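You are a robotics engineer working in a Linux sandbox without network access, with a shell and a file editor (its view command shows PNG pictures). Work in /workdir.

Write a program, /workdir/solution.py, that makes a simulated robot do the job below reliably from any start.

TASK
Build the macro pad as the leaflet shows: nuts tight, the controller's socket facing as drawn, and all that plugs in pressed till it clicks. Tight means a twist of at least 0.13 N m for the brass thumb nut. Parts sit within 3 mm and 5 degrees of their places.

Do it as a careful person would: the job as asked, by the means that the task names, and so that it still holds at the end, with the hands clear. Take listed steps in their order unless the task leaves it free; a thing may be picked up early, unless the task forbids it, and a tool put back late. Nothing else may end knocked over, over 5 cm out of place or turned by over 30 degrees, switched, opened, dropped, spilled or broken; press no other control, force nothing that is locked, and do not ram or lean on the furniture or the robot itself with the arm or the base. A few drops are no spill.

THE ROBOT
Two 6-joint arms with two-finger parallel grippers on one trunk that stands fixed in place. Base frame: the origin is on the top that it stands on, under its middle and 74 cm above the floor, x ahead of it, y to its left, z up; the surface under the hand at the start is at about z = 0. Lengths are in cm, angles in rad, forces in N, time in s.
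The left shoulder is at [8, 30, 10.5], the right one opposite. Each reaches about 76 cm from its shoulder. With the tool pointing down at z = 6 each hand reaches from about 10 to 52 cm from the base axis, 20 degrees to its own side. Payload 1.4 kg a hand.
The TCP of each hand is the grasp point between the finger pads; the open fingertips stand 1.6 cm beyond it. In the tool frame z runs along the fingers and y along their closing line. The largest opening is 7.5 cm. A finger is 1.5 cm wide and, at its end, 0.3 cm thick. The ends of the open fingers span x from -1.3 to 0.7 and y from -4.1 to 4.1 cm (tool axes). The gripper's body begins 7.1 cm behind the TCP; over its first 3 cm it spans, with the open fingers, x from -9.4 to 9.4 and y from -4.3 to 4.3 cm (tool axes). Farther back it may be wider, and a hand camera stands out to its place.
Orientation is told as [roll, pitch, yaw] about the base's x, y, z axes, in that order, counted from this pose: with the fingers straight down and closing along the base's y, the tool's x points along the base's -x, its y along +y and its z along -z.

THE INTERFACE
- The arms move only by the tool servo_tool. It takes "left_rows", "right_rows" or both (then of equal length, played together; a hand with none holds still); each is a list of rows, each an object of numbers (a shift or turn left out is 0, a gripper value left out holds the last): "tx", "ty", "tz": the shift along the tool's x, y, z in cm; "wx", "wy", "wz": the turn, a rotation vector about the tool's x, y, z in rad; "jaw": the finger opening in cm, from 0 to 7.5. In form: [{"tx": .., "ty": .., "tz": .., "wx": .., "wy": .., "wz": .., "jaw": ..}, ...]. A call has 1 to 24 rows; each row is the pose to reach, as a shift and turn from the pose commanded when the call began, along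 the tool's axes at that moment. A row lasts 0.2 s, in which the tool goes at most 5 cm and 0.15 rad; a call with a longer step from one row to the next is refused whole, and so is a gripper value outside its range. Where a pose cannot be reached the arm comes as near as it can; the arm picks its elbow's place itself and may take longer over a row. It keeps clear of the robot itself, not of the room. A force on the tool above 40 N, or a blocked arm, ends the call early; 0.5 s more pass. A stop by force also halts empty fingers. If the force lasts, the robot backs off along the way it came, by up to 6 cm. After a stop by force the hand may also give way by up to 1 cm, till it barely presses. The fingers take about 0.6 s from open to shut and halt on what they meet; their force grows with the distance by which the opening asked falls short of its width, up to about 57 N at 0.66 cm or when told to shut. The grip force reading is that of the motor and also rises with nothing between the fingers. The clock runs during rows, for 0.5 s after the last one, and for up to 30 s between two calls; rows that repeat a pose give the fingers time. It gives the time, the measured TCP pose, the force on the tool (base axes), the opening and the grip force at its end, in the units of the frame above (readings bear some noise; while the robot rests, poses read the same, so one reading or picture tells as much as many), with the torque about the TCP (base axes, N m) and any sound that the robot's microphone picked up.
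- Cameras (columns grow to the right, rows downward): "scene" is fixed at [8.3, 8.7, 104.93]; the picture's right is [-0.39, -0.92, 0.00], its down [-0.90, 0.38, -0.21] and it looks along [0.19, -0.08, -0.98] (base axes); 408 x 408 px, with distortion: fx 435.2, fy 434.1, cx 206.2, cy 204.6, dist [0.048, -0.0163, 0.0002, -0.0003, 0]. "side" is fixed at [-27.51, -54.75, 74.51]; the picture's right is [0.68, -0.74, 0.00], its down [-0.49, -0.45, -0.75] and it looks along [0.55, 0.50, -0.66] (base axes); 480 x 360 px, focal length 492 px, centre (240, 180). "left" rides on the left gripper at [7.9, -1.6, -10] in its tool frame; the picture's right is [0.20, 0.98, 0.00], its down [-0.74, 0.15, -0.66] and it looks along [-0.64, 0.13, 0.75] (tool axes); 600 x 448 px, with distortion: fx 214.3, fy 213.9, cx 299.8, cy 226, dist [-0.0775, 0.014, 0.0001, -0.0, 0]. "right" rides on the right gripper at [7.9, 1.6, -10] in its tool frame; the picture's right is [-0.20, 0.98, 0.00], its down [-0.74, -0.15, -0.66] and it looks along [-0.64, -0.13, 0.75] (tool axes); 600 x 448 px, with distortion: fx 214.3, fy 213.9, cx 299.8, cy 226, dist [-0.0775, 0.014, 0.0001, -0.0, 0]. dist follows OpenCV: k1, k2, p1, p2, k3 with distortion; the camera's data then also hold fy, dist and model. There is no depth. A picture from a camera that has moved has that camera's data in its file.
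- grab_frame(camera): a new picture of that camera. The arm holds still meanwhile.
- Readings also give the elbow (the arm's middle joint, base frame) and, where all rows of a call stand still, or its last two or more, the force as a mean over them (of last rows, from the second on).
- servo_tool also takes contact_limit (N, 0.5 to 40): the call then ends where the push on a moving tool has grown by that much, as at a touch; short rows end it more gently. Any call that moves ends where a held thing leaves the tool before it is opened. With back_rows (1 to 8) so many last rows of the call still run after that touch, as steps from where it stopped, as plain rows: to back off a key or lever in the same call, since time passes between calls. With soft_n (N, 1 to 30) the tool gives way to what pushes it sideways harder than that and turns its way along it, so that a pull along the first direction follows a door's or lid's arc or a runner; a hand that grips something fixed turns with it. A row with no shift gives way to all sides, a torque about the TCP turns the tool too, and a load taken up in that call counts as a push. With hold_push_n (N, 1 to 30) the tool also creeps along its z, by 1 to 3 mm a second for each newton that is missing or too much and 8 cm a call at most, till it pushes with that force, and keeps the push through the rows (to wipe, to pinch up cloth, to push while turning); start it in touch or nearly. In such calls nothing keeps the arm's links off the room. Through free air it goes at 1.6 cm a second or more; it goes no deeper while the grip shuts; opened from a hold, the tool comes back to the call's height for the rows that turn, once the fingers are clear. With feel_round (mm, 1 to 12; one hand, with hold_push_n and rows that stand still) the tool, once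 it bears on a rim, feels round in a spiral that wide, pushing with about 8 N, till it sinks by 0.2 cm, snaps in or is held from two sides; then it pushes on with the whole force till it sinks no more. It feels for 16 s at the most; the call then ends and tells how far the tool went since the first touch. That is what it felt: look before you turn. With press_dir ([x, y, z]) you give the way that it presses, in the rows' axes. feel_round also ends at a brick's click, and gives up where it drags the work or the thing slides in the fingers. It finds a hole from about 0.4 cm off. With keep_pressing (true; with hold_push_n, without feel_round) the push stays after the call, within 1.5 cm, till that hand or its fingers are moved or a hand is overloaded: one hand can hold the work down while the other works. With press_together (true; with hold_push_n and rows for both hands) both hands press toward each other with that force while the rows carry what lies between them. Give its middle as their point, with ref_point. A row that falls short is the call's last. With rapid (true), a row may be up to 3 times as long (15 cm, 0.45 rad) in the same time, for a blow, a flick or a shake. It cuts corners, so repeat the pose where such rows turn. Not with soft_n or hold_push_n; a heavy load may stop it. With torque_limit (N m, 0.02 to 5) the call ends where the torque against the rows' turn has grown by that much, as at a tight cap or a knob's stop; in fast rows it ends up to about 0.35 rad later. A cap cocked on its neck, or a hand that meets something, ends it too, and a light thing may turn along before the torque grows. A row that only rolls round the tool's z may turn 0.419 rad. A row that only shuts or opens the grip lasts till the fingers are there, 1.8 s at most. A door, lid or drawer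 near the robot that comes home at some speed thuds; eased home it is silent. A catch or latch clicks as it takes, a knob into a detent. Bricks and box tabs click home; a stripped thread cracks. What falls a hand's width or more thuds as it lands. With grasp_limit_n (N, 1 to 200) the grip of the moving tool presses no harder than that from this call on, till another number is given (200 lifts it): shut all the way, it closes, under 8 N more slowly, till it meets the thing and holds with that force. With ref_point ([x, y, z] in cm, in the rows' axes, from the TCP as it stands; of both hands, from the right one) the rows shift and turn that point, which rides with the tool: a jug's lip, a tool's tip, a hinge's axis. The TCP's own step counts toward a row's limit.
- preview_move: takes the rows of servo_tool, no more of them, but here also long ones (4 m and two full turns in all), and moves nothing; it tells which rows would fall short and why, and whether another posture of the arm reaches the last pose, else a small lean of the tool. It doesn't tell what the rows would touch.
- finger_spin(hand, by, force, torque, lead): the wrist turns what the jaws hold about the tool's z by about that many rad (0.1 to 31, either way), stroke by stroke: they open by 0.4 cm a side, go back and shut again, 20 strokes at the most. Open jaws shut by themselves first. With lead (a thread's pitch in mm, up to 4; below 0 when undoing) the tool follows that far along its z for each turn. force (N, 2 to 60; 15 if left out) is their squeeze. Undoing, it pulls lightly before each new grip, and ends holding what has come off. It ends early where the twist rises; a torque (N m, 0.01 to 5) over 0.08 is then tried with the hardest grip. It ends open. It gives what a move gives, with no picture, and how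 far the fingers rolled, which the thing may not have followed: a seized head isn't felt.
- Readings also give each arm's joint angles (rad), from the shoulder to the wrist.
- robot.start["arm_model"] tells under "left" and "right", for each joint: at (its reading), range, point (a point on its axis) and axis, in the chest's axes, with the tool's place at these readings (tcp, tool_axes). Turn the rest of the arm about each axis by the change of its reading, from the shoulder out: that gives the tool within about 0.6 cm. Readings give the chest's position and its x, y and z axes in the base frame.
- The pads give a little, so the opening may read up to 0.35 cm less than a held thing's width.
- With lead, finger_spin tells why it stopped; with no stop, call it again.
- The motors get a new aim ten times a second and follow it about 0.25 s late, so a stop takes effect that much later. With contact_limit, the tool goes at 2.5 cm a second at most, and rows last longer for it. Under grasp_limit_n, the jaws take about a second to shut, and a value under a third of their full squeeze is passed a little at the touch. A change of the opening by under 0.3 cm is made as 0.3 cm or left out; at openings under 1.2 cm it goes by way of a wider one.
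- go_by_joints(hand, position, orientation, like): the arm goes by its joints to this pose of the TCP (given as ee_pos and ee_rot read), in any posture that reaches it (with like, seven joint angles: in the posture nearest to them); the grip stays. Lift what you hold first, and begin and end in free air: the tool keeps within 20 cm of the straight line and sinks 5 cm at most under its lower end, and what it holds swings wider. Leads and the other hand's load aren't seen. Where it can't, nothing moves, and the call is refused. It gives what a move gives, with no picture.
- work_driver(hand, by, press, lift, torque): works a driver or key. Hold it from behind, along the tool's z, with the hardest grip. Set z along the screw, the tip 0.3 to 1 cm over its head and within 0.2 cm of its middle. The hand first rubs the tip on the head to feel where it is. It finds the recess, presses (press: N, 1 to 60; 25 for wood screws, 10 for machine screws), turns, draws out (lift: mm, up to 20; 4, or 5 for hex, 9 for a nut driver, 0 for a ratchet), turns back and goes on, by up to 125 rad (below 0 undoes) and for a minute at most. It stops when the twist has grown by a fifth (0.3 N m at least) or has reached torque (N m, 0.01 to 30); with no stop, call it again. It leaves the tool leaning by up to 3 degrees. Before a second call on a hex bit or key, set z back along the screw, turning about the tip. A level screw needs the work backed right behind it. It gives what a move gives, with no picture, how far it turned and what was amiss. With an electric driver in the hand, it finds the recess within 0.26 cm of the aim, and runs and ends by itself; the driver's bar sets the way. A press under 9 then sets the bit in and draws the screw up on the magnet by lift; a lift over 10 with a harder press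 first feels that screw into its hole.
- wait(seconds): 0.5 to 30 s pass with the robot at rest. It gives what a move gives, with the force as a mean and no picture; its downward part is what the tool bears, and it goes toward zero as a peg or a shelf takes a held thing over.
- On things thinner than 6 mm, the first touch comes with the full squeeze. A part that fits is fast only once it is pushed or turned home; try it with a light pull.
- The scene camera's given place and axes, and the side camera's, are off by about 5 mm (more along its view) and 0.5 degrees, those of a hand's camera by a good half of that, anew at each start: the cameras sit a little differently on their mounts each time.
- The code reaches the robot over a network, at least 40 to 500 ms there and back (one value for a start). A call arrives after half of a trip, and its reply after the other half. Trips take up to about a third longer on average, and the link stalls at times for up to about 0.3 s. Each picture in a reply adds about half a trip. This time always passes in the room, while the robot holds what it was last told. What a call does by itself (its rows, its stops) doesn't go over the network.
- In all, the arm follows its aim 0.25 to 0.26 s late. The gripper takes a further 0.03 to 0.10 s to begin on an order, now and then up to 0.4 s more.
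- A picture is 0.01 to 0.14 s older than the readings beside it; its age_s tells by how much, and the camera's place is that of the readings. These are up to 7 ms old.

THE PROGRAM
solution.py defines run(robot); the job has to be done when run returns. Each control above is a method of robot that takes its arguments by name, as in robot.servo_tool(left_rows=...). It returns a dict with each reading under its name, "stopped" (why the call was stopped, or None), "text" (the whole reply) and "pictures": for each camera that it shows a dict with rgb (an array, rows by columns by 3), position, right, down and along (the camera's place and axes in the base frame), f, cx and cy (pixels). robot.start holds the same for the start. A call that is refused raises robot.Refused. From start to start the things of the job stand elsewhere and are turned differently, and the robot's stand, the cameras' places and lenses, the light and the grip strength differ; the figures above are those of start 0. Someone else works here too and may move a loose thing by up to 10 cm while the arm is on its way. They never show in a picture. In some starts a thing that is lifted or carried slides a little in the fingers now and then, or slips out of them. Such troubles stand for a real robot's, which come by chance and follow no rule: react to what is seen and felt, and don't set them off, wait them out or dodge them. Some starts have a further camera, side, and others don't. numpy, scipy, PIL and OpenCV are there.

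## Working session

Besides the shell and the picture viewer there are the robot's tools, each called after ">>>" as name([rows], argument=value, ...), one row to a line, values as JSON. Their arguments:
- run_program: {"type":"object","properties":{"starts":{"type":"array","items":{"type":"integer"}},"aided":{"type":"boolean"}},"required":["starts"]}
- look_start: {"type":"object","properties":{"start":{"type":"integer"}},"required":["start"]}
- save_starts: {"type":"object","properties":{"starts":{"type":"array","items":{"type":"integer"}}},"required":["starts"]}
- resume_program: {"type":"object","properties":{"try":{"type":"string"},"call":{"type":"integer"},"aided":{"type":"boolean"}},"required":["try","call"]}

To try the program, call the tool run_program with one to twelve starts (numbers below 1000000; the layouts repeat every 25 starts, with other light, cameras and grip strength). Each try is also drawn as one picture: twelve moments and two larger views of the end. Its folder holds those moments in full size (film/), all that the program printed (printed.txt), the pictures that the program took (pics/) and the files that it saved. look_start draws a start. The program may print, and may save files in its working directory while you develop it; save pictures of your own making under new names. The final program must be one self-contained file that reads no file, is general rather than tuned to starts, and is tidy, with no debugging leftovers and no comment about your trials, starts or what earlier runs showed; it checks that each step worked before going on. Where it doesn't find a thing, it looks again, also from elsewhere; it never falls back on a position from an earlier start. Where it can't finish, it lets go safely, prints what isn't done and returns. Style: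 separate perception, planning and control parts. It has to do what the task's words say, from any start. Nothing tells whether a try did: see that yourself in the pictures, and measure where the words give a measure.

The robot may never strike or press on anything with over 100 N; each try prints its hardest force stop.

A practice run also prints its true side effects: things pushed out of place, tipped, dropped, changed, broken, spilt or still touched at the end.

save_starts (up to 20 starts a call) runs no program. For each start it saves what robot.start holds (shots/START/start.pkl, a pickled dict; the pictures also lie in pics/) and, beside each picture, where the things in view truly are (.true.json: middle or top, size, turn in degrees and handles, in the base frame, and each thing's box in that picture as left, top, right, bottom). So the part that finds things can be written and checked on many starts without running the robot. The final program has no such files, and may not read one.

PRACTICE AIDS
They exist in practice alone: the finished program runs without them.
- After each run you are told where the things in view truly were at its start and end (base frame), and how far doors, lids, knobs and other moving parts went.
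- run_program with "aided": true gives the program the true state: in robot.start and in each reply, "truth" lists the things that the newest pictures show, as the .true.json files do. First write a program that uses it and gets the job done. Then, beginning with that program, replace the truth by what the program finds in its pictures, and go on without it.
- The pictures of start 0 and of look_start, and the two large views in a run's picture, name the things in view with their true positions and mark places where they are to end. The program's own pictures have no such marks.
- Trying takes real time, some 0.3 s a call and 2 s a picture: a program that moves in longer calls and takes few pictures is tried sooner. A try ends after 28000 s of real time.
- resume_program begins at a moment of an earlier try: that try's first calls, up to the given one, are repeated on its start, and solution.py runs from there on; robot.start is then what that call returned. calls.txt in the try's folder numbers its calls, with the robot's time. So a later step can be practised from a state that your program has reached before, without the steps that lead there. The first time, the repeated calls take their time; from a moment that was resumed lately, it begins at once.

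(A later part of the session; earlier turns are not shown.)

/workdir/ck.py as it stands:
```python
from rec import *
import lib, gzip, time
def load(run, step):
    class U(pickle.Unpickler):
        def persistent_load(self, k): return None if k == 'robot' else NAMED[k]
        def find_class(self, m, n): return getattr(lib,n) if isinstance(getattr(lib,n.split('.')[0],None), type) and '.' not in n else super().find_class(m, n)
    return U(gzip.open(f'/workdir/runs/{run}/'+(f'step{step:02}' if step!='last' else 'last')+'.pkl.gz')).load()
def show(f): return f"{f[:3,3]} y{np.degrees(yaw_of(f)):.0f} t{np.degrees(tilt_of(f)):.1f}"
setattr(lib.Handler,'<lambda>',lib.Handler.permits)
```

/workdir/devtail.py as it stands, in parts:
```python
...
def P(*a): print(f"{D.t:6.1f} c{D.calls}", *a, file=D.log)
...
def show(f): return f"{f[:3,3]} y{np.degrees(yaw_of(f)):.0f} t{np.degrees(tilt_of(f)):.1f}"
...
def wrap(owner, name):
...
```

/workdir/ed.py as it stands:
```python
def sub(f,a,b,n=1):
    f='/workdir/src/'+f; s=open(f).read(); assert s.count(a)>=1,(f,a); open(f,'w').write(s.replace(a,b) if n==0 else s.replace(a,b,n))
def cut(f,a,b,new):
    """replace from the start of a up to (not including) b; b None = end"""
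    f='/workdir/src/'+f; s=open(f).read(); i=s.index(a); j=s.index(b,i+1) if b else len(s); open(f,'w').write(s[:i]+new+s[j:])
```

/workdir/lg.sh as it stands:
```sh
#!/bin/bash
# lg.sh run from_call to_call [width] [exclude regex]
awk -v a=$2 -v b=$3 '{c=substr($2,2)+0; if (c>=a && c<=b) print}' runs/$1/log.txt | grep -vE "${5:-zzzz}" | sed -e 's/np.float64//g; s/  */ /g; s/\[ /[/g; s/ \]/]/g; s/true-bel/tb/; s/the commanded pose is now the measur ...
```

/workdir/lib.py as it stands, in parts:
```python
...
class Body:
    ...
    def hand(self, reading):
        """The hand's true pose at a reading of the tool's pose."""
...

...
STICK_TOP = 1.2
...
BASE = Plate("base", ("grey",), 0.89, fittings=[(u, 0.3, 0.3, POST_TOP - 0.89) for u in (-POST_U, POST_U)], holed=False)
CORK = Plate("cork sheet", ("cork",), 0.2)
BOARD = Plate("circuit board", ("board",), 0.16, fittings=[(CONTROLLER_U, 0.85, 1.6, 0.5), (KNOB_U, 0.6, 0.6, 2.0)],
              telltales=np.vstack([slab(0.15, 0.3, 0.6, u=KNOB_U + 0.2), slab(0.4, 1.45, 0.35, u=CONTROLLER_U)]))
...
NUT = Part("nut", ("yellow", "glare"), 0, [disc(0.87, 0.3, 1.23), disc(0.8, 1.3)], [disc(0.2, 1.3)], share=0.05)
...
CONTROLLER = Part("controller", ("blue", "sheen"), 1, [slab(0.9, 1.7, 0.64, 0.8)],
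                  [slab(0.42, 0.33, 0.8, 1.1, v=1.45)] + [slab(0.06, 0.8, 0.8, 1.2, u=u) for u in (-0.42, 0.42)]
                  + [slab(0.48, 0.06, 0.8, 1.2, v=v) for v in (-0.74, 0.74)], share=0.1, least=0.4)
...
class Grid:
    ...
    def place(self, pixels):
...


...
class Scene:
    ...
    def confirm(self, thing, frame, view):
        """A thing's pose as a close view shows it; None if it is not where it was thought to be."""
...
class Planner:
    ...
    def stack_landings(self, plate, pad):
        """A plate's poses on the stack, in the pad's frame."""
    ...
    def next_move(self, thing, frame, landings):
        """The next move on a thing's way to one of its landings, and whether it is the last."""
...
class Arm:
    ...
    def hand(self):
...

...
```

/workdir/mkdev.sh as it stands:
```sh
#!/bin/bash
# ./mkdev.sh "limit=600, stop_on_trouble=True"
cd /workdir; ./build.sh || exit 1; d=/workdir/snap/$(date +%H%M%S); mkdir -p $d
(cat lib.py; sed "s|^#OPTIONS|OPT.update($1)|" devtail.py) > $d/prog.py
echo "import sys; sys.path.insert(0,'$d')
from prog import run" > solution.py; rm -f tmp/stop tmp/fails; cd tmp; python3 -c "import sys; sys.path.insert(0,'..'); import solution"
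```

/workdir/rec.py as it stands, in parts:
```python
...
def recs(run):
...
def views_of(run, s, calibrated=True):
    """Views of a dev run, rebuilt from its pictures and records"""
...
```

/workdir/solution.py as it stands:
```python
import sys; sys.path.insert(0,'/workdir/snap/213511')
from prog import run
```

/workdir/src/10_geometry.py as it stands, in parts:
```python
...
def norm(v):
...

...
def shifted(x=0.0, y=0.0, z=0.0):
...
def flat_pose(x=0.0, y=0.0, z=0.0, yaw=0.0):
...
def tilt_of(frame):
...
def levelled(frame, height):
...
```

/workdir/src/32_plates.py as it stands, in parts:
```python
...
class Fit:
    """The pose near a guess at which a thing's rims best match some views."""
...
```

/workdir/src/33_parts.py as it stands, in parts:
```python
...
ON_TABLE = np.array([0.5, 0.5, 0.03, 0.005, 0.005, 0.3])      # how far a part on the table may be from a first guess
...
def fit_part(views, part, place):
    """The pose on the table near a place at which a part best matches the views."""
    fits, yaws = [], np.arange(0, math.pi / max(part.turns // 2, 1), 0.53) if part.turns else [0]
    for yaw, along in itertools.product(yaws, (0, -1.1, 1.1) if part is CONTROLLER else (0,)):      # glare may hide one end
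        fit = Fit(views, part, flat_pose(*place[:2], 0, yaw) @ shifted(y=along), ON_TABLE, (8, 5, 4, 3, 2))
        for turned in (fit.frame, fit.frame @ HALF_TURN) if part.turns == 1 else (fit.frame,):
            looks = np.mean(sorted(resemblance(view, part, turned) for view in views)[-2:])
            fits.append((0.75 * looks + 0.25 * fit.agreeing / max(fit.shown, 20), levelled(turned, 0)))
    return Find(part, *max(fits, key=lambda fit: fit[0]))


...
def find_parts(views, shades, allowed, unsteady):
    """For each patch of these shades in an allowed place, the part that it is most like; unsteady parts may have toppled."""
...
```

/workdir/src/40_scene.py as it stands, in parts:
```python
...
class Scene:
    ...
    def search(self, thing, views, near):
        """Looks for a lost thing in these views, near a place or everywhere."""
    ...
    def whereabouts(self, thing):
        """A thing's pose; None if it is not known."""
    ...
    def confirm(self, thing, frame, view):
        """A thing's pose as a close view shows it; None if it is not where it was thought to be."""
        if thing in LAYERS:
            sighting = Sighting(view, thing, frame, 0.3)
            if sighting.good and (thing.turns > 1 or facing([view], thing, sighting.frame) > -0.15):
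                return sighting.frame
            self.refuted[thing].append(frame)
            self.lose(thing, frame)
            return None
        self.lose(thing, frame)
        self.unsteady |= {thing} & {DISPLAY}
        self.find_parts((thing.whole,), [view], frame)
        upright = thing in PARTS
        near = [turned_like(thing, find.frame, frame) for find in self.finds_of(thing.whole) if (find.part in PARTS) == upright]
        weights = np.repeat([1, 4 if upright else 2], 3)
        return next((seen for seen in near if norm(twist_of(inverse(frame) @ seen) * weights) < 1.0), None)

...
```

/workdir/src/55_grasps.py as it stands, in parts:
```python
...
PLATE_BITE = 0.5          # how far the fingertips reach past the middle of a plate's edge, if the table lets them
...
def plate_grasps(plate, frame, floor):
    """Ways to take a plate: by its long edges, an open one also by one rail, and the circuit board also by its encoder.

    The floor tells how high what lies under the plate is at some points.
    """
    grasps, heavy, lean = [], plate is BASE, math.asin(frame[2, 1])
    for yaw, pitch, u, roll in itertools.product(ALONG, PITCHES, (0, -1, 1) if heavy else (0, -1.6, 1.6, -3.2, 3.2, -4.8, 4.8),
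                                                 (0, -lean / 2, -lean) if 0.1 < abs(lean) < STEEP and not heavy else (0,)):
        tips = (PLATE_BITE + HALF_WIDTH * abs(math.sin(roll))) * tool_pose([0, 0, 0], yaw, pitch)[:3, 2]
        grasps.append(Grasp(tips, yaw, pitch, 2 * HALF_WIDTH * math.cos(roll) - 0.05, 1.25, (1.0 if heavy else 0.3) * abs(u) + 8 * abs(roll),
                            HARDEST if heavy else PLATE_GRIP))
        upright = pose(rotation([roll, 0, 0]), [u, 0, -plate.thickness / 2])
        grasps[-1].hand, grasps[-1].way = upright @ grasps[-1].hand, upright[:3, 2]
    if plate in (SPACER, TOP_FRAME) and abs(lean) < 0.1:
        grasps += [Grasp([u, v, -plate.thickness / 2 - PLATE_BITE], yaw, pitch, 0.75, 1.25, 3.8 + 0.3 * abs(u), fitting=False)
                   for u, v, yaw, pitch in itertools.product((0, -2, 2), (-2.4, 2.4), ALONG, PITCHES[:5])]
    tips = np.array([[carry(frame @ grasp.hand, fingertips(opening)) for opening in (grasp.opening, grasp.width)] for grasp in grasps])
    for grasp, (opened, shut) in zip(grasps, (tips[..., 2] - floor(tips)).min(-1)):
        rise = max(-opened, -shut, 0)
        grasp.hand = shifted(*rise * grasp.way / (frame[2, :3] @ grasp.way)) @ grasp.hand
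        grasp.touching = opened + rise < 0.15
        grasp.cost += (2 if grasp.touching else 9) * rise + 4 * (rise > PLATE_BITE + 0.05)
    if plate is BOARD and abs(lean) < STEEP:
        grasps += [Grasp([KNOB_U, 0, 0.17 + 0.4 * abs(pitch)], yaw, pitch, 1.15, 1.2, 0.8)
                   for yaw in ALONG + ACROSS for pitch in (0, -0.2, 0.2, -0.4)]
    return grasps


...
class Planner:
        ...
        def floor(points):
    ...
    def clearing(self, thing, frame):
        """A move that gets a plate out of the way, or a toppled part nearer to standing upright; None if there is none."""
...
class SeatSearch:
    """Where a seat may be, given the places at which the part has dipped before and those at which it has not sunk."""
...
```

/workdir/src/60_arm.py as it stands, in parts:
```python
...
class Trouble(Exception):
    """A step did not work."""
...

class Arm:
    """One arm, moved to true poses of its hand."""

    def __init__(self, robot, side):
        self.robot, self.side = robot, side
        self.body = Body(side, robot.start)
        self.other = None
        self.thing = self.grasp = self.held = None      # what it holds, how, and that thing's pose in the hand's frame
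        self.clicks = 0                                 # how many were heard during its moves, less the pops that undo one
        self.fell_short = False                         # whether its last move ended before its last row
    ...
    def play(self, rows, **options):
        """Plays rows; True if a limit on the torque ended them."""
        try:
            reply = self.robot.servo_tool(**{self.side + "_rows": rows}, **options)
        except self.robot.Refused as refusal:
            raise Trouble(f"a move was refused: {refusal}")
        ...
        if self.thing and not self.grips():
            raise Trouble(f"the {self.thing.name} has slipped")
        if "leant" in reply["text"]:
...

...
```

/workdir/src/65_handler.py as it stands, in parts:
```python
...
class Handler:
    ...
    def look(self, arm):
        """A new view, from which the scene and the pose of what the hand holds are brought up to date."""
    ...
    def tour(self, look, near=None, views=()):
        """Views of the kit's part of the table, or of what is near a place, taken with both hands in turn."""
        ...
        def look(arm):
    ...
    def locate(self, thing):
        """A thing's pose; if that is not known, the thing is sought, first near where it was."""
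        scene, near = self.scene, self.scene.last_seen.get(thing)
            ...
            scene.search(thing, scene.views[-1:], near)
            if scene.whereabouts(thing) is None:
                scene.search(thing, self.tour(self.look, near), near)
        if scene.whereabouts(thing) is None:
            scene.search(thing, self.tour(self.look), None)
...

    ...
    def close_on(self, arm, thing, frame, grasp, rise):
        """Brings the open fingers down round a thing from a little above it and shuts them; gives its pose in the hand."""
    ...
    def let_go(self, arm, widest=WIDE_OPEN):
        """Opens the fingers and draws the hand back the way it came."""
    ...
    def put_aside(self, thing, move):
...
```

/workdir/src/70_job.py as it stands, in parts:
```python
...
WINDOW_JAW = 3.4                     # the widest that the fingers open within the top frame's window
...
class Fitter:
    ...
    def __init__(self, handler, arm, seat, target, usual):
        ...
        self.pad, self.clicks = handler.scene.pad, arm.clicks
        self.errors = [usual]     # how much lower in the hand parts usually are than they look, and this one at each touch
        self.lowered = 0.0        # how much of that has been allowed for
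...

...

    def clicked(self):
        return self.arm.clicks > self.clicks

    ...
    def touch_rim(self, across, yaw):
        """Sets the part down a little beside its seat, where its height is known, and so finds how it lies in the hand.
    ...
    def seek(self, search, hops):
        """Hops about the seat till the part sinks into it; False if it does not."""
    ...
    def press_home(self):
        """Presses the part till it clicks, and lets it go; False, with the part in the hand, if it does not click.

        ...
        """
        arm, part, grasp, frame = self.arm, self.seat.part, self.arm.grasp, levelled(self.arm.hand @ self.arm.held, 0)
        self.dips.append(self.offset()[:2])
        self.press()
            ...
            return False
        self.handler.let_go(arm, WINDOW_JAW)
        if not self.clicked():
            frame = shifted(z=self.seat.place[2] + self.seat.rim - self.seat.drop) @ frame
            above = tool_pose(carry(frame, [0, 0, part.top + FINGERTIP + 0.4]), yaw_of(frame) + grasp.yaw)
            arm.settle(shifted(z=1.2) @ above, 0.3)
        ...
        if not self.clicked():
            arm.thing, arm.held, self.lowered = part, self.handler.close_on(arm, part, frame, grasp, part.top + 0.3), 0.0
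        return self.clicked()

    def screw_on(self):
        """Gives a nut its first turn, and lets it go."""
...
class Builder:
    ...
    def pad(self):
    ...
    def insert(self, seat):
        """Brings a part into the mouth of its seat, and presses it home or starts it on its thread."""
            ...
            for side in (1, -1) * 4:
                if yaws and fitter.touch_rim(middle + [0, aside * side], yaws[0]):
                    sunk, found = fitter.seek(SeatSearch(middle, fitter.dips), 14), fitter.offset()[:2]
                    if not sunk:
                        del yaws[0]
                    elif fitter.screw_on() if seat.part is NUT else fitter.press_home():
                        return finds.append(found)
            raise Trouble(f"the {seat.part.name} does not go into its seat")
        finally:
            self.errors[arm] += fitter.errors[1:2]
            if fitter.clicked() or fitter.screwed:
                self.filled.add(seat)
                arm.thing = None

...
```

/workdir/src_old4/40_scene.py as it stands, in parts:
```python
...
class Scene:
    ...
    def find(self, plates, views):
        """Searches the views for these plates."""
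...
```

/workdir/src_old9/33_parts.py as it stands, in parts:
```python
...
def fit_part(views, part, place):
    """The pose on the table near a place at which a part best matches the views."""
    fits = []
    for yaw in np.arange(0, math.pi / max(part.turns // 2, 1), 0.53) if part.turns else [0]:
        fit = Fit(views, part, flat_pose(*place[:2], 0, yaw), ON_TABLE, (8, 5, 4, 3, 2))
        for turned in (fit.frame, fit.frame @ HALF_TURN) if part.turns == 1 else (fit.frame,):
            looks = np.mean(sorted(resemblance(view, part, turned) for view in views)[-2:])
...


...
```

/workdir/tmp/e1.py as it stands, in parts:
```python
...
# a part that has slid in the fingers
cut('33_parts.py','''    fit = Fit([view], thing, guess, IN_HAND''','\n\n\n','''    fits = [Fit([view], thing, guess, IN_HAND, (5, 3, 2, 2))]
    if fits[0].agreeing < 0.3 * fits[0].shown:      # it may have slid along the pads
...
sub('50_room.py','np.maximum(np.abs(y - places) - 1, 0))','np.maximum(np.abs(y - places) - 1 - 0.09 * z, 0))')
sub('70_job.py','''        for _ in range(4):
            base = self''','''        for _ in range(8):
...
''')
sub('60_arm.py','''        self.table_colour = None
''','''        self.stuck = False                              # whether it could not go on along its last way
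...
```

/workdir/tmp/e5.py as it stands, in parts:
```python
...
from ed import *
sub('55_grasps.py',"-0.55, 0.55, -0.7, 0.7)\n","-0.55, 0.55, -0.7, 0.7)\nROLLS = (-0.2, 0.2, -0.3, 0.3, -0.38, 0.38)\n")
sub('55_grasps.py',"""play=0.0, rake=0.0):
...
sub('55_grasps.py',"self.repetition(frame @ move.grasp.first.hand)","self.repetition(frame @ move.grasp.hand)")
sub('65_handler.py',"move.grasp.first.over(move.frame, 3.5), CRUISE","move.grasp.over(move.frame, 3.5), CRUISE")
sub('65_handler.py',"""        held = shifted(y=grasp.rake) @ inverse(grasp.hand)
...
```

```bash
cd /workdir && ./lg.sh 065_start87 305 345 210 | grep -v permits | head -14; echo; ./lg.sh 065_start91 712 750 210 | grep -v permits | head -16; echo; ./lg.sh 065_start98 865 915 210 | grep -v permits | head -20; echo; ./lg.sh 065_start83 465 500 210 | grep -v permits | head -12
```

```text
 506.1 c306 ! ['stopped in row 13 (right hand): the torque grew by the amount asked; ']
 506.1 c306 twirl True 0.21 -0.52 [0.03 0.04 -0.01] w1.63 gf55.8 F[0.7, 0.5, 0.7] Tz -0.04 [(2.7, 23.0)]
 510.6 c310 ! ['stopped in row 3 (right hand): the torque grew by the amount asked; ']
 510.6 c310 twirl True 0.21 -0.06 [0.02 -0.02 0.01] w1.63 gf56.0 F[-0.1, 1.2, 0.9] Tz -0.05 [(2.7, 21.0)]
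 512.5 c312 ===== 10 start the second nut (real 1217 s, cpu 42)
 512.5 c312 take nut [53.46 3. 0.] y-10 t0.0 left cost 1.7 yaw -15 at [-0.36 0.1 1.96] pitch 23 fit=False touch=False
 523.4 c315 confirm [0.04 0.03 0. 0. 0. 0.] tb [0.09 0.08 0.05] dy0 tilt0 ['ut 0.95']
 529.0 c321 TROUBLE the hand does not get to the nut ['insert', 'fetch', 'put_aside', 'take', 'close_on']
 529.0 c321 fingers [52.84 3.39 3.82] y155 t156.5 w2.75 gf0.1 F[-2.8, 1.5, -0.8]
 530.3 c323 take nut [53.51 3.02 0.] y-6 t0.0 left cost 1.7 yaw 15 at [-0.36 -0.1 1.96] pitch 23 fit=False touch=False
 533.6 c325 confirm [-0.02 -0.03 0. 0. 0. -0.] tb [0.11 0.11 0.05] dy-0 tilt0 ['ut 0.95']
 538.5 c331 TROUBLE the hand does not get to the nut ['insert', 'fetch', 'put_aside', 'take', 'close_on']
 538.5 c331 fingers [52.37 2.99 2.89] y-171 t157.5 w2.75 gf0.1 F[2.9, -2.2, 0.8]
 539.7 c333 take nut [53.49 2.99 0.] y-15 t0.0 left cost 1.8 yaw -45 at [-0.26 0.26 1.96] pitch 23 fit=False touch=False

1156.2 c712 home True [0.18 0.03 0.05] w1.36 gf60.2 F[-2.0, 0.8, 0.0] tb [0.09 0.06 0.14] dy-0 tilt1
1158.8 c714 ===== 18 plug in the red keycap (real 2544 s, cpu 58)
1158.8 c714 take red keycap [47.39 -31.68 0.] y41 t0.0 right cost 1.9 yaw -90 at [0. 0. 1.91] pitch 0 fit=True touch=False
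1161.8 c716 confirm [-0.04 -0.05 0. 0. 0. 1.11] tb [-0.1 0.05 0.06] dy-1 tilt0 ['ap 0.99']
1171.0 c726 TROUBLE something beside the red keycap is in the fingers' way [ 'insert', 'fetch', 'take', 'close_on']
1171.0 c726 fingers [47.35 -31.71 2.39] y133 t179.8 w2.73 gf0.1 F[-1.7, -0.3, 3.9]
1172.3 c728 take red keycap [47.4 -31.75 0.] y43 t0.0 right cost 2.3 yaw 0 at [0. 0. 1.91] pitch 0 fit=True touch=False
1176.5 c730 confirm [0.16 0.04 0. 0. 0. 0.22] tb [-0.19 -0.09 0.06] dy-1 tilt0 ['ap 0.99']
1183.9 c737 TROUBLE something beside the red keycap is in the fingers' way [ 'insert', 'fetch', 'take', 'close_on']
1183.9 c737 fingers [47.41 -31.59 3.43] y-137 t179.9 w2.73 gf0.1 F[-7.7, -1.3, 6.4]
1185.3 c739 take red keycap [47.49 -31.61 0.] y43 t0.0 right cost 1.8 yaw 45 at [0. 0. 1.86] pitch 0 fit=False touch=False
1188.8 c741 confirm [0.01 0.19 0. 0. 0. -0.17] tb [-0.07 -0.24 0.06] dy-1 tilt0 ['ap 1.00']

1575.7 c866 confirm [0.15 0.11 0. 0. 0. 1.32] true ? ['ap 0.96']
1592.9 c879 ! ['stopped in row 1 (right hand): the held thing left the tool; ']
1592.9 c879 shut w0.0 tips 1.17 moved 0.54
1592.9 c879 TROUBLE the fingers have missed the green keycap [ 'insert', 'fetch', 'take', 'close_on']
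1592.9 c879 fingers [31.98 11.47 2.73] y-3 t179.0 w0.0 gf44.4 F[0.5, -0.2, 1.0]
1595.7 c882 take green keycap [31.78 11.24 0.] y87 t0.0 right cost 3.0 yaw 90 at [0. 0. 1.91] pitch 0 fit=True touch=False
1598.2 c884 confirm [0.79 -0.04 0. 0. 0. -3.59] true ? ['ap 0.97']
1608.9 c893 TROUBLE something beside the green keycap is in the fingers' way [ 'insert', 'fetch', 'take', 'close_on']
1608.9 c893 fingers [31.85 12.04 2.31] y-6 t179.9 w2.6 gf0.1 F[-1.3, -1.7, -0.6]
1610.4 c895 take green keycap [31.85 12.02 0.] y-6 t0.0 right cost 1.9 yaw 180 at [0. 0. 1.91] pitch 0 fit=True touch=False
1613.0 c897 confirm [-0.05 0.03 0. 0. 0. 0.25] true ? ['ap 0.96']
1630.0 c910 shut w1.67 tips 0.35 moved -0.01
1630.0 c910 closed w1.67 gf56.5 F[0.5, 0.6, -0.3] [-0.03 0.01 -0. -0.05 -0.03 0.16]
1631.7 c912 in hand ok 20/20 [0.05 -0.05 -0.01 0. 0. -0.] true ?
1631.7 c912 taken w1.67 gf57.1 F[-0.2, -3.1, -0.9] held [0.08 0.05 0. 0. -0. 0.] true ?
1640.4 c915 in hand ok 13/19 [0.01 0.03 -0.01 0. 0. -0.] true ?
1640.4 c915 pad 150/162 good=True [0.01 0.03 -0.13 -0.13]

 799.5 c466 confirm [0.06 0.02 0. 0. 0. -0.7] tb [0.01 0.08 0.] dy0 tilt0 ['er 0.90']
 805.8 c472 shut w1.74 tips 0.25 moved -0.13
 805.8 c472 closed w1.74 gf15.4 F[-0.2, 0.9, -0.2] [0.02 0. 0.1 0.07 -0.22 0.03]
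 816.5 c483 shut w0.0 tips 1.25 moved 0.01
 816.5 c483 TROUBLE the fingers have missed the controller [ 'insert', 'fetch', 'take', 'close_on']
 816.5 c483 fingers [10.49 -8.38 2.81] y-179 t179.8 w0.0 gf24.6 F[1.0, 0.0, 4.3]
 820.3 c488 take controller [10.49 -8.28 0.] y92 t0.0 right cost 2.5 yaw -90 at [0. 0. 2.36] pitch 0 fit=True touch=True
 821.7 c490 confirm [0.01 -0.02 0. 0. 0. -0.47] tb [-0.11 0.07 0.] dy-0 tilt0 ['er 0.90']
 830.8 c499 shut w1.74 tips 0.32 moved 0.09
 830.8 c499 closed w1.74 gf15.1 F[-0.6, -0.9, 0.3] [0.04 -0.07 0.03 -0.12 -0.06 0.08]
```

```bash
cd /workdir && python3 - <<'EOF'
from ed import *
sub('33_parts.py','''    fits, yaws = [], np.arange(0, math.pi / max(part.turns // 2, 1), 0.53) if part.turns else [0]
    for yaw, along in itertools.product(yaws, (0, -1.1, 1.1) if part is CONTROLLER else (0,)):      # glare may hide one end
        fit = Fit(views, part, flat_pose(*place[:2], 0, yaw) @ shifted(y=along), ON_TABLE, (8, 5, 4, 3, 2))
''','''    fits = []
    for yaw in np.arange(0, math.pi / max(part.turns // 2, 1), 0.53) if part.turns else [0]:
        fit = Fit(views, part, flat_pose(*place[:2], 0, yaw), ON_TABLE, (8, 5, 4, 3, 2))
''')
sub('40_scene.py','''        self.find_parts((thing.whole,), [view], frame)
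        upright''','''        self.find_parts((thing.whole,), [view], frame)
        if thing is CONTROLLER:      # glare may leave too little of its colour for a patch that shows its middle
            self.finds += [find for find in [fit_part([view], thing, frame[:3, 3])] if find.score > 0.7]
        upright''')
sub('55_grasps.py','''    for grasp, (opened, shut) in zip(grasps, (tips[..., 2] - floor(tips)).min(-1)):
''','''    piled = plate is BOARD and frame[2, 3] > STICK_TOP and tilt_of(frame) < 0.1      # by its edges, a plate under it would come too
    for grasp, (opened, shut) in zip(grasps, (tips[..., 2] - floor(tips)).min(-1)):
''')
sub('55_grasps.py','''+ 4 * (rise > PLATE_BITE + 0.05)
''','''+ 4 * (rise > PLATE_BITE + 0.05 or piled)
''')
sub('65_handler.py','''        if scene.whereabouts(thing) is None:
            scene.search(thing, self.tour(self.look), None)
''','''        board = scene.whereabouts(BOARD)
        if scene.whereabouts(thing) is None and thing is CORK and scene.top is BASE and board is not None and board[2, 3] > STICK_TOP:
            self.put_aside(BOARD, self.planner.clearing(BOARD, board))
            scene.search(thing, self.tour(self.look, board), board)
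        if scene.whereabouts(thing) is None:
            scene.search(thing, self.tour(self.look), None)
''')
sub('65_handler.py','''the thing is sought, first near where it was."""''','''the thing is sought: near where it was, under the board, everywhere."""''')
sub('60_arm.py','''class Arm:
''','''class Slip(Trouble):
    """What a hand held has left its fingers."""


class Arm:
''')
sub('60_arm.py','raise Trouble(f"the {self.thing.name} has slipped")','raise Slip(f"the {self.thing.name} has slipped")')
sub('70_job.py','''        self.handler.let_go(arm, WINDOW_JAW)
        if not self.clicked():
            frame = shifted(z=self.seat.place[2] + self.seat.rim - self.seat.drop) @ frame
            above''','''        self.handler.let_go(arm, WINDOW_JAW)
        if not self.clicked():
            above''')
sub('70_job.py','''self.arm.grasp, levelled(self.arm.hand @ self.arm.held, 0)
''','''self.arm.grasp, levelled(self.arm.hand @ self.arm.held, self.mouth)
''')
sub('70_job.py','''            arm.thing, arm.held, self.lowered = part, self.handler.close_on(arm, part, frame, grasp, part.top + 0.3), 0.0
        return self.clicked()
''','''            self.grip_anew(frame, grasp)
        return self.clicked()

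    def grip_anew(self, frame, grasp):
        """Takes the part where it stands loose in its seat's mouth."""
        part = self.seat.part
        self.handler.scene.last_seen[part] = frame
        self.arm.held = self.handler.close_on(self.arm, part, frame, grasp, part.top + 0.3)
        self.arm.thing, self.lowered = part, 0.0

    def retrieve(self, across):
        """Takes up a part that has slipped from the fingers at its seat; False if it slipped elsewhere."""
        grasp, offset = self.arm.grasp, self.offset()
        if self.clicked() or norm(offset[:2]) > 0.8 or offset[2] > self.seat.rim + 1.5:
            return False
        self.handler.let_go(self.arm, WINDOW_JAW)
        self.handler.look(self.arm)
        self.grip_anew(levelled(self.pad @ shifted(*across) @ self.target, self.mouth), grasp)
        return True
''')
sub('70_job.py','''        self.errors = [usual]  ''','''        self.mouth = seat.place[2] + seat.rim - seat.drop      # the height of a part's foot that stands loose in the seat
        self.errors = [usual]  ''')
sub('70_job.py','''                if yaws and fitter.touch_rim(middle + [0, aside * side], yaws[0]):
                    sunk, found = fitter.seek(SeatSearch(middle, fitter.dips), 14), fitter.offset()[:2]
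                    if not sunk:
                        del yaws[0]
                    elif fitter.screw_on() if seat.part is NUT else fitter.press_home():
                        return finds.append(found)
''','''                try:
                    if yaws and fitter.touch_rim(middle + [0, aside * side], yaws[0]):
                        sunk, found = fitter.seek(SeatSearch(middle, fitter.dips), 14), fitter.offset()[:2]
                        if not sunk:
                            del yaws[0]
                        elif fitter.screw_on() if seat.part is NUT else fitter.press_home():
                            return finds.append(found)
                except Slip:
                    if not fitter.retrieve(middle):
                        raise
''')
EOF
./build.sh; grep -n "def shifted" -A4 src/10_geometry.py; sed -n '/^def find_plate/,$p' src/32_plates.py
```

```text
33:def shifted(x=0.0, y=0.0, z=0.0):
34-    return pose(shift=(x, y, z))
35-
36-
37-def flat_pose(x=0.0, y=0.0, z=0.0, yaw=0.0):
def find_plate(views, plate, allowed, known, refuted, fallen):
    """A plate's pose, or None if the views do not show it.

    It may lie partly under the known plates, and on top of them if it has fallen.  Poses that a
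    close look has refuted count less.
    """
    def mistaken(frame):
        alike = [other for thing, other in known if thing.shades[0] in PALE and plate.shades[0] in PALE]
        return any(distance(frame, other) < 0.6 and abs(wrapped(yaw_of(frame) - yaw_of(other), math.pi)) < 0.08
                   and frame[2, 3] < other[2, 3] + 0.15 for other in alike)

    fits = list(plate_matches(views, plate, allowed, plate.thickness + (0 if plate is BASE else STICK_TOP), known))
    for height in (plate.thickness, 1.6, 2.9) if fallen else ():
        if max((score for score, _ in fits), default=0) < 1.15:
            fits += [(score, frame) for score, frame in plate_matches(views, plate, allowed, height, ()) if not mistaken(frame)]
    fits = [(score - 0.15 * sum(distance(frame, old) < 0.8 for old in refuted), frame) for score, frame in fits]
    return max([(0.85, None)] + fits, key=lambda fit: fit[0])[1]
```

```bash
cd /workdir && python3 - <<'EOF'
from ed import *
sub('70_job.py','''        self.mouth = seat.place[2] + seat.rim - seat.drop      # the height of a part's foot that stands loose in the seat
''','')
sub('70_job.py','''    def clicked(self):
''','''    def in_mouth(self, frame):
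        """The pose of a part that stands loose in its seat, under or over this one."""
        return levelled(frame, self.pad[2, 3] + self.seat.place[2] + self.seat.rim - self.seat.drop)

    def clicked(self):
''')
sub('70_job.py','levelled(self.arm.hand @ self.arm.held, self.mouth)','self.in_mouth(self.arm.hand @ self.arm.held)')
sub('70_job.py','levelled(self.pad @ shifted(*across) @ self.target, self.mouth)','self.in_mouth(self.pad @ shifted(*across) @ self.target)')
EOF
cat >> devtail.py <<'EOF'
@wrap(Fitter, 'retrieve')
def _(old, F, across):
    P('  RETRIEVE', F.offset()); r = old(F, across); P('  retrieved', r); return r
EOF
./mkdev.sh "limit=3700, most_fails=7"; cat > tmp/t10.py <<'EOF'
import sys; sys.path.insert(0,'/workdir')
from ck import *
for run,step in (('065_start82',2),('065_start86',3),('065_start84',2),('065_start93',3)):
    B=load(run,step); P=B.planner; P.permits=lambda m: True; S=B.scene
    f=S.whereabouts(BOARD); print(run, show(f))
    for m in (P.clearing(BOARD,f), P.next_move(BOARD,f,P.stack_landings(BOARD,S.pad))[0]):
        print('  ', round(m.cost,1), m.grasp.hand[:3,3], m.body.side, show(m.target))
B=load('065_start88',12); S=B.scene
run='065_start88'; V=views_of(run,88); R=recs(run)
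g=flat_pose(8.47,1.71,0,np.radians(-148))
for i,r in enumerate(R):
    if 595<r['call']<665 and r['where']=='inspect':
        f=S.confirm(CONTROLLER,g,V[i]); print(r['call'], None if f is None else show(f))
EOF
python3 tmp/t10.py
```

```text
065_start82 [ 37.6  -33.56   1.6 ] y-91 t1.5
   0.8 [5.4  0.   1.73] right [ 12.   -51.     0.16] y-61 t0.0
   0.8 [5.4  0.   1.73] right [0.   0.   1.25] y0 t0.0
065_start86 [ 39.56 -58.95   1.52] y86 t0.3
   0.9 [5.4  0.   1.73] right [ 16.   -13.     0.16] y86 t0.0
   0.8 [5.4  0.   1.73] right [0.   0.   1.25] y0 t0.0
065_start84 [ 37.1  -19.86   1.53] y109 t0.4
   0.8 [5.4  0.   1.73] right [ 15.   -43.     0.16] y94 t0.0
   0.8 [5.4  0.   1.73] right [0.   0.   1.25] y0 t0.0
065_start93 [ 39.85 -29.2    1.51] y-71 t0.1
   0.8 [5.4  0.   1.73] right [16.   12.    0.16] y-86 t0.0
   0.8 [5.4  0.   1.73] right [0.   0.   1.25] y0 t0.0
598 None
600 None
607 None
609 None
612 [8.48 1.49 0.  ] y-149 t0.0
625 [8.53 1.47 0.  ] y-149 t0.0
630 None
632 None
641 [8.4  1.66 0.  ] y-149 t0.0
649 None
651 None
656 [8.45 1.55 0.  ] y-150 t0.0
662 [8.63 1.49 0.  ] y-149 t0.0
```

```bash
cd /workdir && cat > tmp/sl.py <<'EOF'
import glob,re
for f in sorted(glob.glob('/workdir/runs/0[3-6]*/log.txt')):
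    L=open(f).read().splitlines()
    for i,l in enumerate(L):
        m=re.search(r'c(\d+) TROUBLE the (.*) has slipped \[(.*)\]',l)
        if m:
            held=re.search(r'held \[(.*?)\]',L[i+1]); nxt=next((x for x in L[i+2:i+14] if ('search' in x and 'None' not in x) or 'confirm' in x),'')
            w=[x.strip(" '") for x in m[3].split(',')]
            print(f.split('/')[-2], m[1], m[2], '/'.join(x for x in w if x in('take','travel','seek','thread','put_down','touch_rim','look_past','press')), '@',' '.join(held[1].split()) if held else '', '->', re.sub(r'\s+',' ',nxt)[10:130].replace('true-bel','tb'))
EOF
python3 tmp/sl.py | cut -c1-200
```

```text
031_start12 70 circuit board thread/look_past/travel @ 22.75 -32.49 7.33 ->  search circuit board 1 views: [ 23.17 -35.57 1.34] y-35 t0.5 tb [-0.07 0.06 -0.06] dy-0 tilt1
031_start6 73 circuit board put_down/travel @ 15.99 -29.99 4.06 ->  confirm [-0.09 0.02 -0.05 -0.2 0. -0.14] tb [0.04 0.01 0.06] dy1 tilt0 []
033_start15 50 base put_down/travel @ 16.04 -9.91 8.36 ->  search base 1 views: [ 16.54 -12. 0.78] y87 t0.8 tb [-0.14 -3.11 0.11] dy-0 tilt0
033_start16 73 circuit board thread/look_past/travel @ 26.41 -61.65 7.51 ->  search circuit board 1 views: [ 27.18 -65.37 1. ] y24 t12.9 tb [0.04 0.1 0.1 ] dy-0 tilt13
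033_start18 222 spacer thread/look_past/travel @ 21.95 7.21 7.3 -> 5 search spacer 1 views: [16.36 12.13 0.1 ] y-91 t1.5 tb [-0.05 -0.13 0.1 ] dy1 tilt0
033_start18 380 switch plate put_down/travel @ 26.55 -8.36 6.82 -> 
035_start1 334 green switch touch_rim/travel @ 19.63 -40.24 6.52 -> 7 search green switch 1 views: [ 18.39 -40.64 0. ] y30 t0.0 tb [-0.19 0.04 0.05] dy0 tilt0
035_start1 348 green switch touch_rim/travel @ 19.11 -40.31 6.57 -> 1 search green switch 1 views: [ 18.54 -40.56 0. ] y38 t0.0 tb [-0.14 0.06 0.05] dy-0 tilt0
038_start23 330 yellow switch take @ 23.69 -31.85 3.24 -> 5 confirm [ 0.02 0.01 0. 0. 0. -0.11] true ? [np.float64(0.94)]
039_start19 236 display put_down/travel @ 32.71 -20.41 3.84 -> 9 search display 1 views: [ 28.97 -20.57 0. ] y4 t0.0 tb [-0.07 -0.03 0.01] dy0 tilt180
042_start13 126 circuit board take @ 10.98 10. 1.54 -> 9 search circuit board 1 views: [11.06 9.75 0.1 ] y147 t0.5 tb [0.25 0.24 0.08] dy0 tilt0
042_start21 663 yellow switch take @ 16.2 -27.11 3.33 -> 6 search yellow switch#0 1 views: [ 15.34 -24.74 0. ] y-127 t0.0 tb [-0.04 0.04 0.05] dy1 tilt74
042_start23 146 switch plate thread/look_past/travel @ 12.28 -13.08 8.19 -> 8 search switch plate 16 views: [ 12.16 -18.02 2.84] y171 t29.3 tb [ 0.03 -0.06 -0.01] dy1 tilt28
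042_start23 200 switch plate thread/look_past/travel @ 11.54 -15.52 7.62 -> 9 search switch plate 3 views: [38.92 19.08 2.72] y81 t5.7 tb [-26.62 -37.27 -0.17] dy89 tilt34
042_start6 89 circuit board thread/look_past/travel @ 16. -30.08 4.32 ->  search circuit board 1 views: [ 16.16 -29.64 0.25] y91 t0.6 tb [ 0.14 -0.05 -0.07] dy0 tilt0
046_start2 51 base put_down/travel @ 17.62 -14.45 4.74 -> search base 1 views: [ 17.76 -14.46 0.89] y35 t0.3 tb [ 0.14 -0.05 0. ] dy0 tilt0
046_start21 186 switch plate take @ 25.07 4.6 4.95 -> 9 search switch plate 1 views: [25.2 4.67 1.57] y-89 t0.5 tb [ 0.1 0.03 -0.02] dy0 tilt0
046_start3 73 cork sheet thread @ 18.26 -12.89 4.26 ->  search cork sheet 1 views: [ 15.77 -13.95 0.15] y-49 t32.8 tb [ 0.69 -0.08 1.84] dy-1 tilt39
059_start40 129 spacer thread/look_past/travel @ 38.96 -42.05 7.58 -> 2 search spacer 1 views: [ 36.1 -49.53 1.12] y90 t9.9 tb [-0.12 -0.07 -0.02] dy-0 tilt12
059_start43 190 top frame thread @ 26.97 -11.17 3.4 -> 3 search top frame 1 views: [ 30.59 -10.6 1.58] y94 t21.8 tb [0.17 0. 0.06] dy1 tilt22
059_start44 100 spacer take @ 41.92 -41.04 1.69 -> 3 search spacer 1 views: [ 43.34 -41.15 0.89] y89 t14.2 tb [0.19 0.05 0.01] dy-0 tilt14
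059_start47 158 top frame thread/look_past/travel @ 33.42 9.71 8.39 -> 1 search top frame 1 views: [36.96 14.53 0.98] y99 t13.2 tb [ 0.21 0.06 -0.03] dy-0 tilt14
059_start47 701 blue switch touch_rim/travel @ 16.64 -12.01 5.88 -> 
059_start51 515 yellow switch take @ 33.74 -42.29 2.98 -> 8 search yellow switch 1 views: [ 33.81 -42.49 0. ] y42 t0.0 tb [-0.21 0.19 0.05] dy-1 tilt0
059_start51 654 green keycap put_down/travel @ 43.66 -14.51 7.27 -> 7 search green keycap 1 views: [ 52.78 -15.76 0. ] y28 t0.0 true ?
062_start53 50 base take @ 12.01 -12.62 3.65 ->  search base 1 views: [ 11.89 -12.92 0.89] y161 t0.2 tb [0.31 0.12 0. ] dy-1 tilt0
062_start53 93 cork sheet thread/look_past/travel @ 10.34 -16.35 7.2 ->  search cork sheet 1 views: [ 12.5 -14.82 0.72] y-40 t5.1 tb [0.19 0.01 0.08] dy0 tilt7
062_start53 691 yellow switch touch_rim/travel @ 34.1 -36.27 6.49 -> 4 search yellow switch 1 views: [ 33.96 -38.33 0. ] y53 t0.0 tb [ 0.14 -0.07 0.05] dy0 tilt0
062_start64 168 top frame thread @ 22. -2. 4.59 -> 1 search top frame 1 views: [22.31 -6.09 1.38] y8 t24.1 tb [0. 0.03 0.05] dy1 tilt25
062_start64 1501 red switch touch_rim/travel @ 19.26 -1.75 4.88 -> 46 search red switch#1 16 views: [56.69 7.69 0. ] y120 t0.0 tb [-34.09 -9.79 1.55] dy-35 tilt129
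062_start65 150 spacer thread/look_past/travel @ 28.26 -11.78 7.26 -> 3 search spacer 1 views: [ 30.88 -13.77 1.53] y-134 t11.4 tb [0.02 0.05 0.07] dy-0 tilt12
062_start65 522 controller touch_rim/travel @ 29.8 -11.98 6.03 -> 5 search controller 4 views: [ 31.17 -14.22 0. ] y173 t0.0 tb [-0.07 -0.18 0. ] dy-1 tilt0
062_start65 619 display put_down @ 29.93 -16.58 1.88 -> 2 search display#0 1 views: [ 30.11 -15.46 0. ] y87 t0.0 tb [-0.11 -0.14 0.01] dy-1 tilt45
062_start68 212 top frame thread @ 27.12 -10.31 3.22 -> 5 search top frame 1 views: [ 31.35 -10.26 1.3 ] y90 t22.3 tb [ 0.1 -0.04 0.04] dy0 tilt22
062_start70 188 top frame thread/look_past/travel @ 19.9 -41.3 8.23 -> 1 search top frame 1 views: [ 23.3 -41.18 2.03] y-127 t0.2 tb [0.1 0.08 0.02] dy-0 tilt0
062_start72 204 top frame thread/look_past/travel @ 29.42 3.21 8.72 -> 7 search top frame 1 views: [34.06 8.48 0.92] y124 t13.9 tb [ 0.1 -0.1 0.03] dy0 tilt13
062_start72 231 top frame thread @ 19.05 -9.78 4.22 -> 4 search top frame 1 views: [ 19.03 -11.03 2.07] y172 t0.8 tb [-0.02 -0.07 -0.02] dy0 tilt0
062_start75 49 base take @ 16.73 -5.3 3.99 ->  search base 1 views: [16.71 -5.49 0.88] y5 t0.5 tb [-0. -0.02 0.01] dy0 tilt0
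065_start101 489 red switch take @ 29.09 -22.05 3.23 -> 2 search red switch 1 views: [ 28.93 -21.83 0. ] y36 t0.0 tb [-0.13 0.03 0.05] dy-1 tilt0
065_start83 1023 green switch seek @ 23.99 -9.94 2.52 -> 
065_start84 100 circuit board put_down @ 15.01 -42.93 1.91 -> 6 confirm [ 0.02 -0.01 -0.02 -0.21 0.15 -0.26] tb [ 0.29 -0.14 0.02] dy-1 tilt0 []
065_start87 627 red switch touch_rim/travel @ 17.36 -11.83 6.17 -> 0 search red switch 1 views: [ 16.16 -11.1 0. ] y46 t0.0 tb [-0.16 0.1 0.05] dy-2 tilt0
065_start93 429 controller touch_rim/travel @ 33.33 -3.36 6.46 -> 2 search controller 1 views: [34.23 -3.09 0. ] y171 t0.0 tb [-0.23 -0.11 0. ] dy0 tilt0
065_start96 616 green switch take @ 21.05 -39.06 3.32 -> 9 search green switch 1 views: [ 21.13 -39.04 0. ] y59 t0.0 tb [-0.03 0.04 0.05] dy-0 tilt0
065_start96 831 knob touch_rim/travel @ 18.75 -11.3 6.78 -> 4 search knob 1 views: [15.78 -9.4 0. ] y-10 t0.0 true ?
```

```bash
cd /workdir && ls && head -c 600 solution.py && wc -l lib.py solution.py
```

```text
__pycache__
build.sh
ck.py
col.py
dev.py
devtail.py
ed.py
fing.py
harness.py
leaf.py
lg.sh
lib.py
mkdev.sh
mkexp.sh
pics
prep.py
rec.py
runs
shots
show.py
snap
solution.py
src
src_old4
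src_old5
src_old6
src_old7
src_old8
src_old9
st.py
start0
study1.py
study2.py
study3.py
t.py
t2.py
t2b.py
t3.py
t4.py
t5.py
t6.py
tab.py
tmp
toff.py
toff2.py
tpa.py
tparts.py
tpb.py
tpc.py
tplan.py
v
vw.py
import sys; sys.path.insert(0,'/workdir/snap/224349')
from prog import run
  2997 lib.py
     2 solution.py
  2999 total
```

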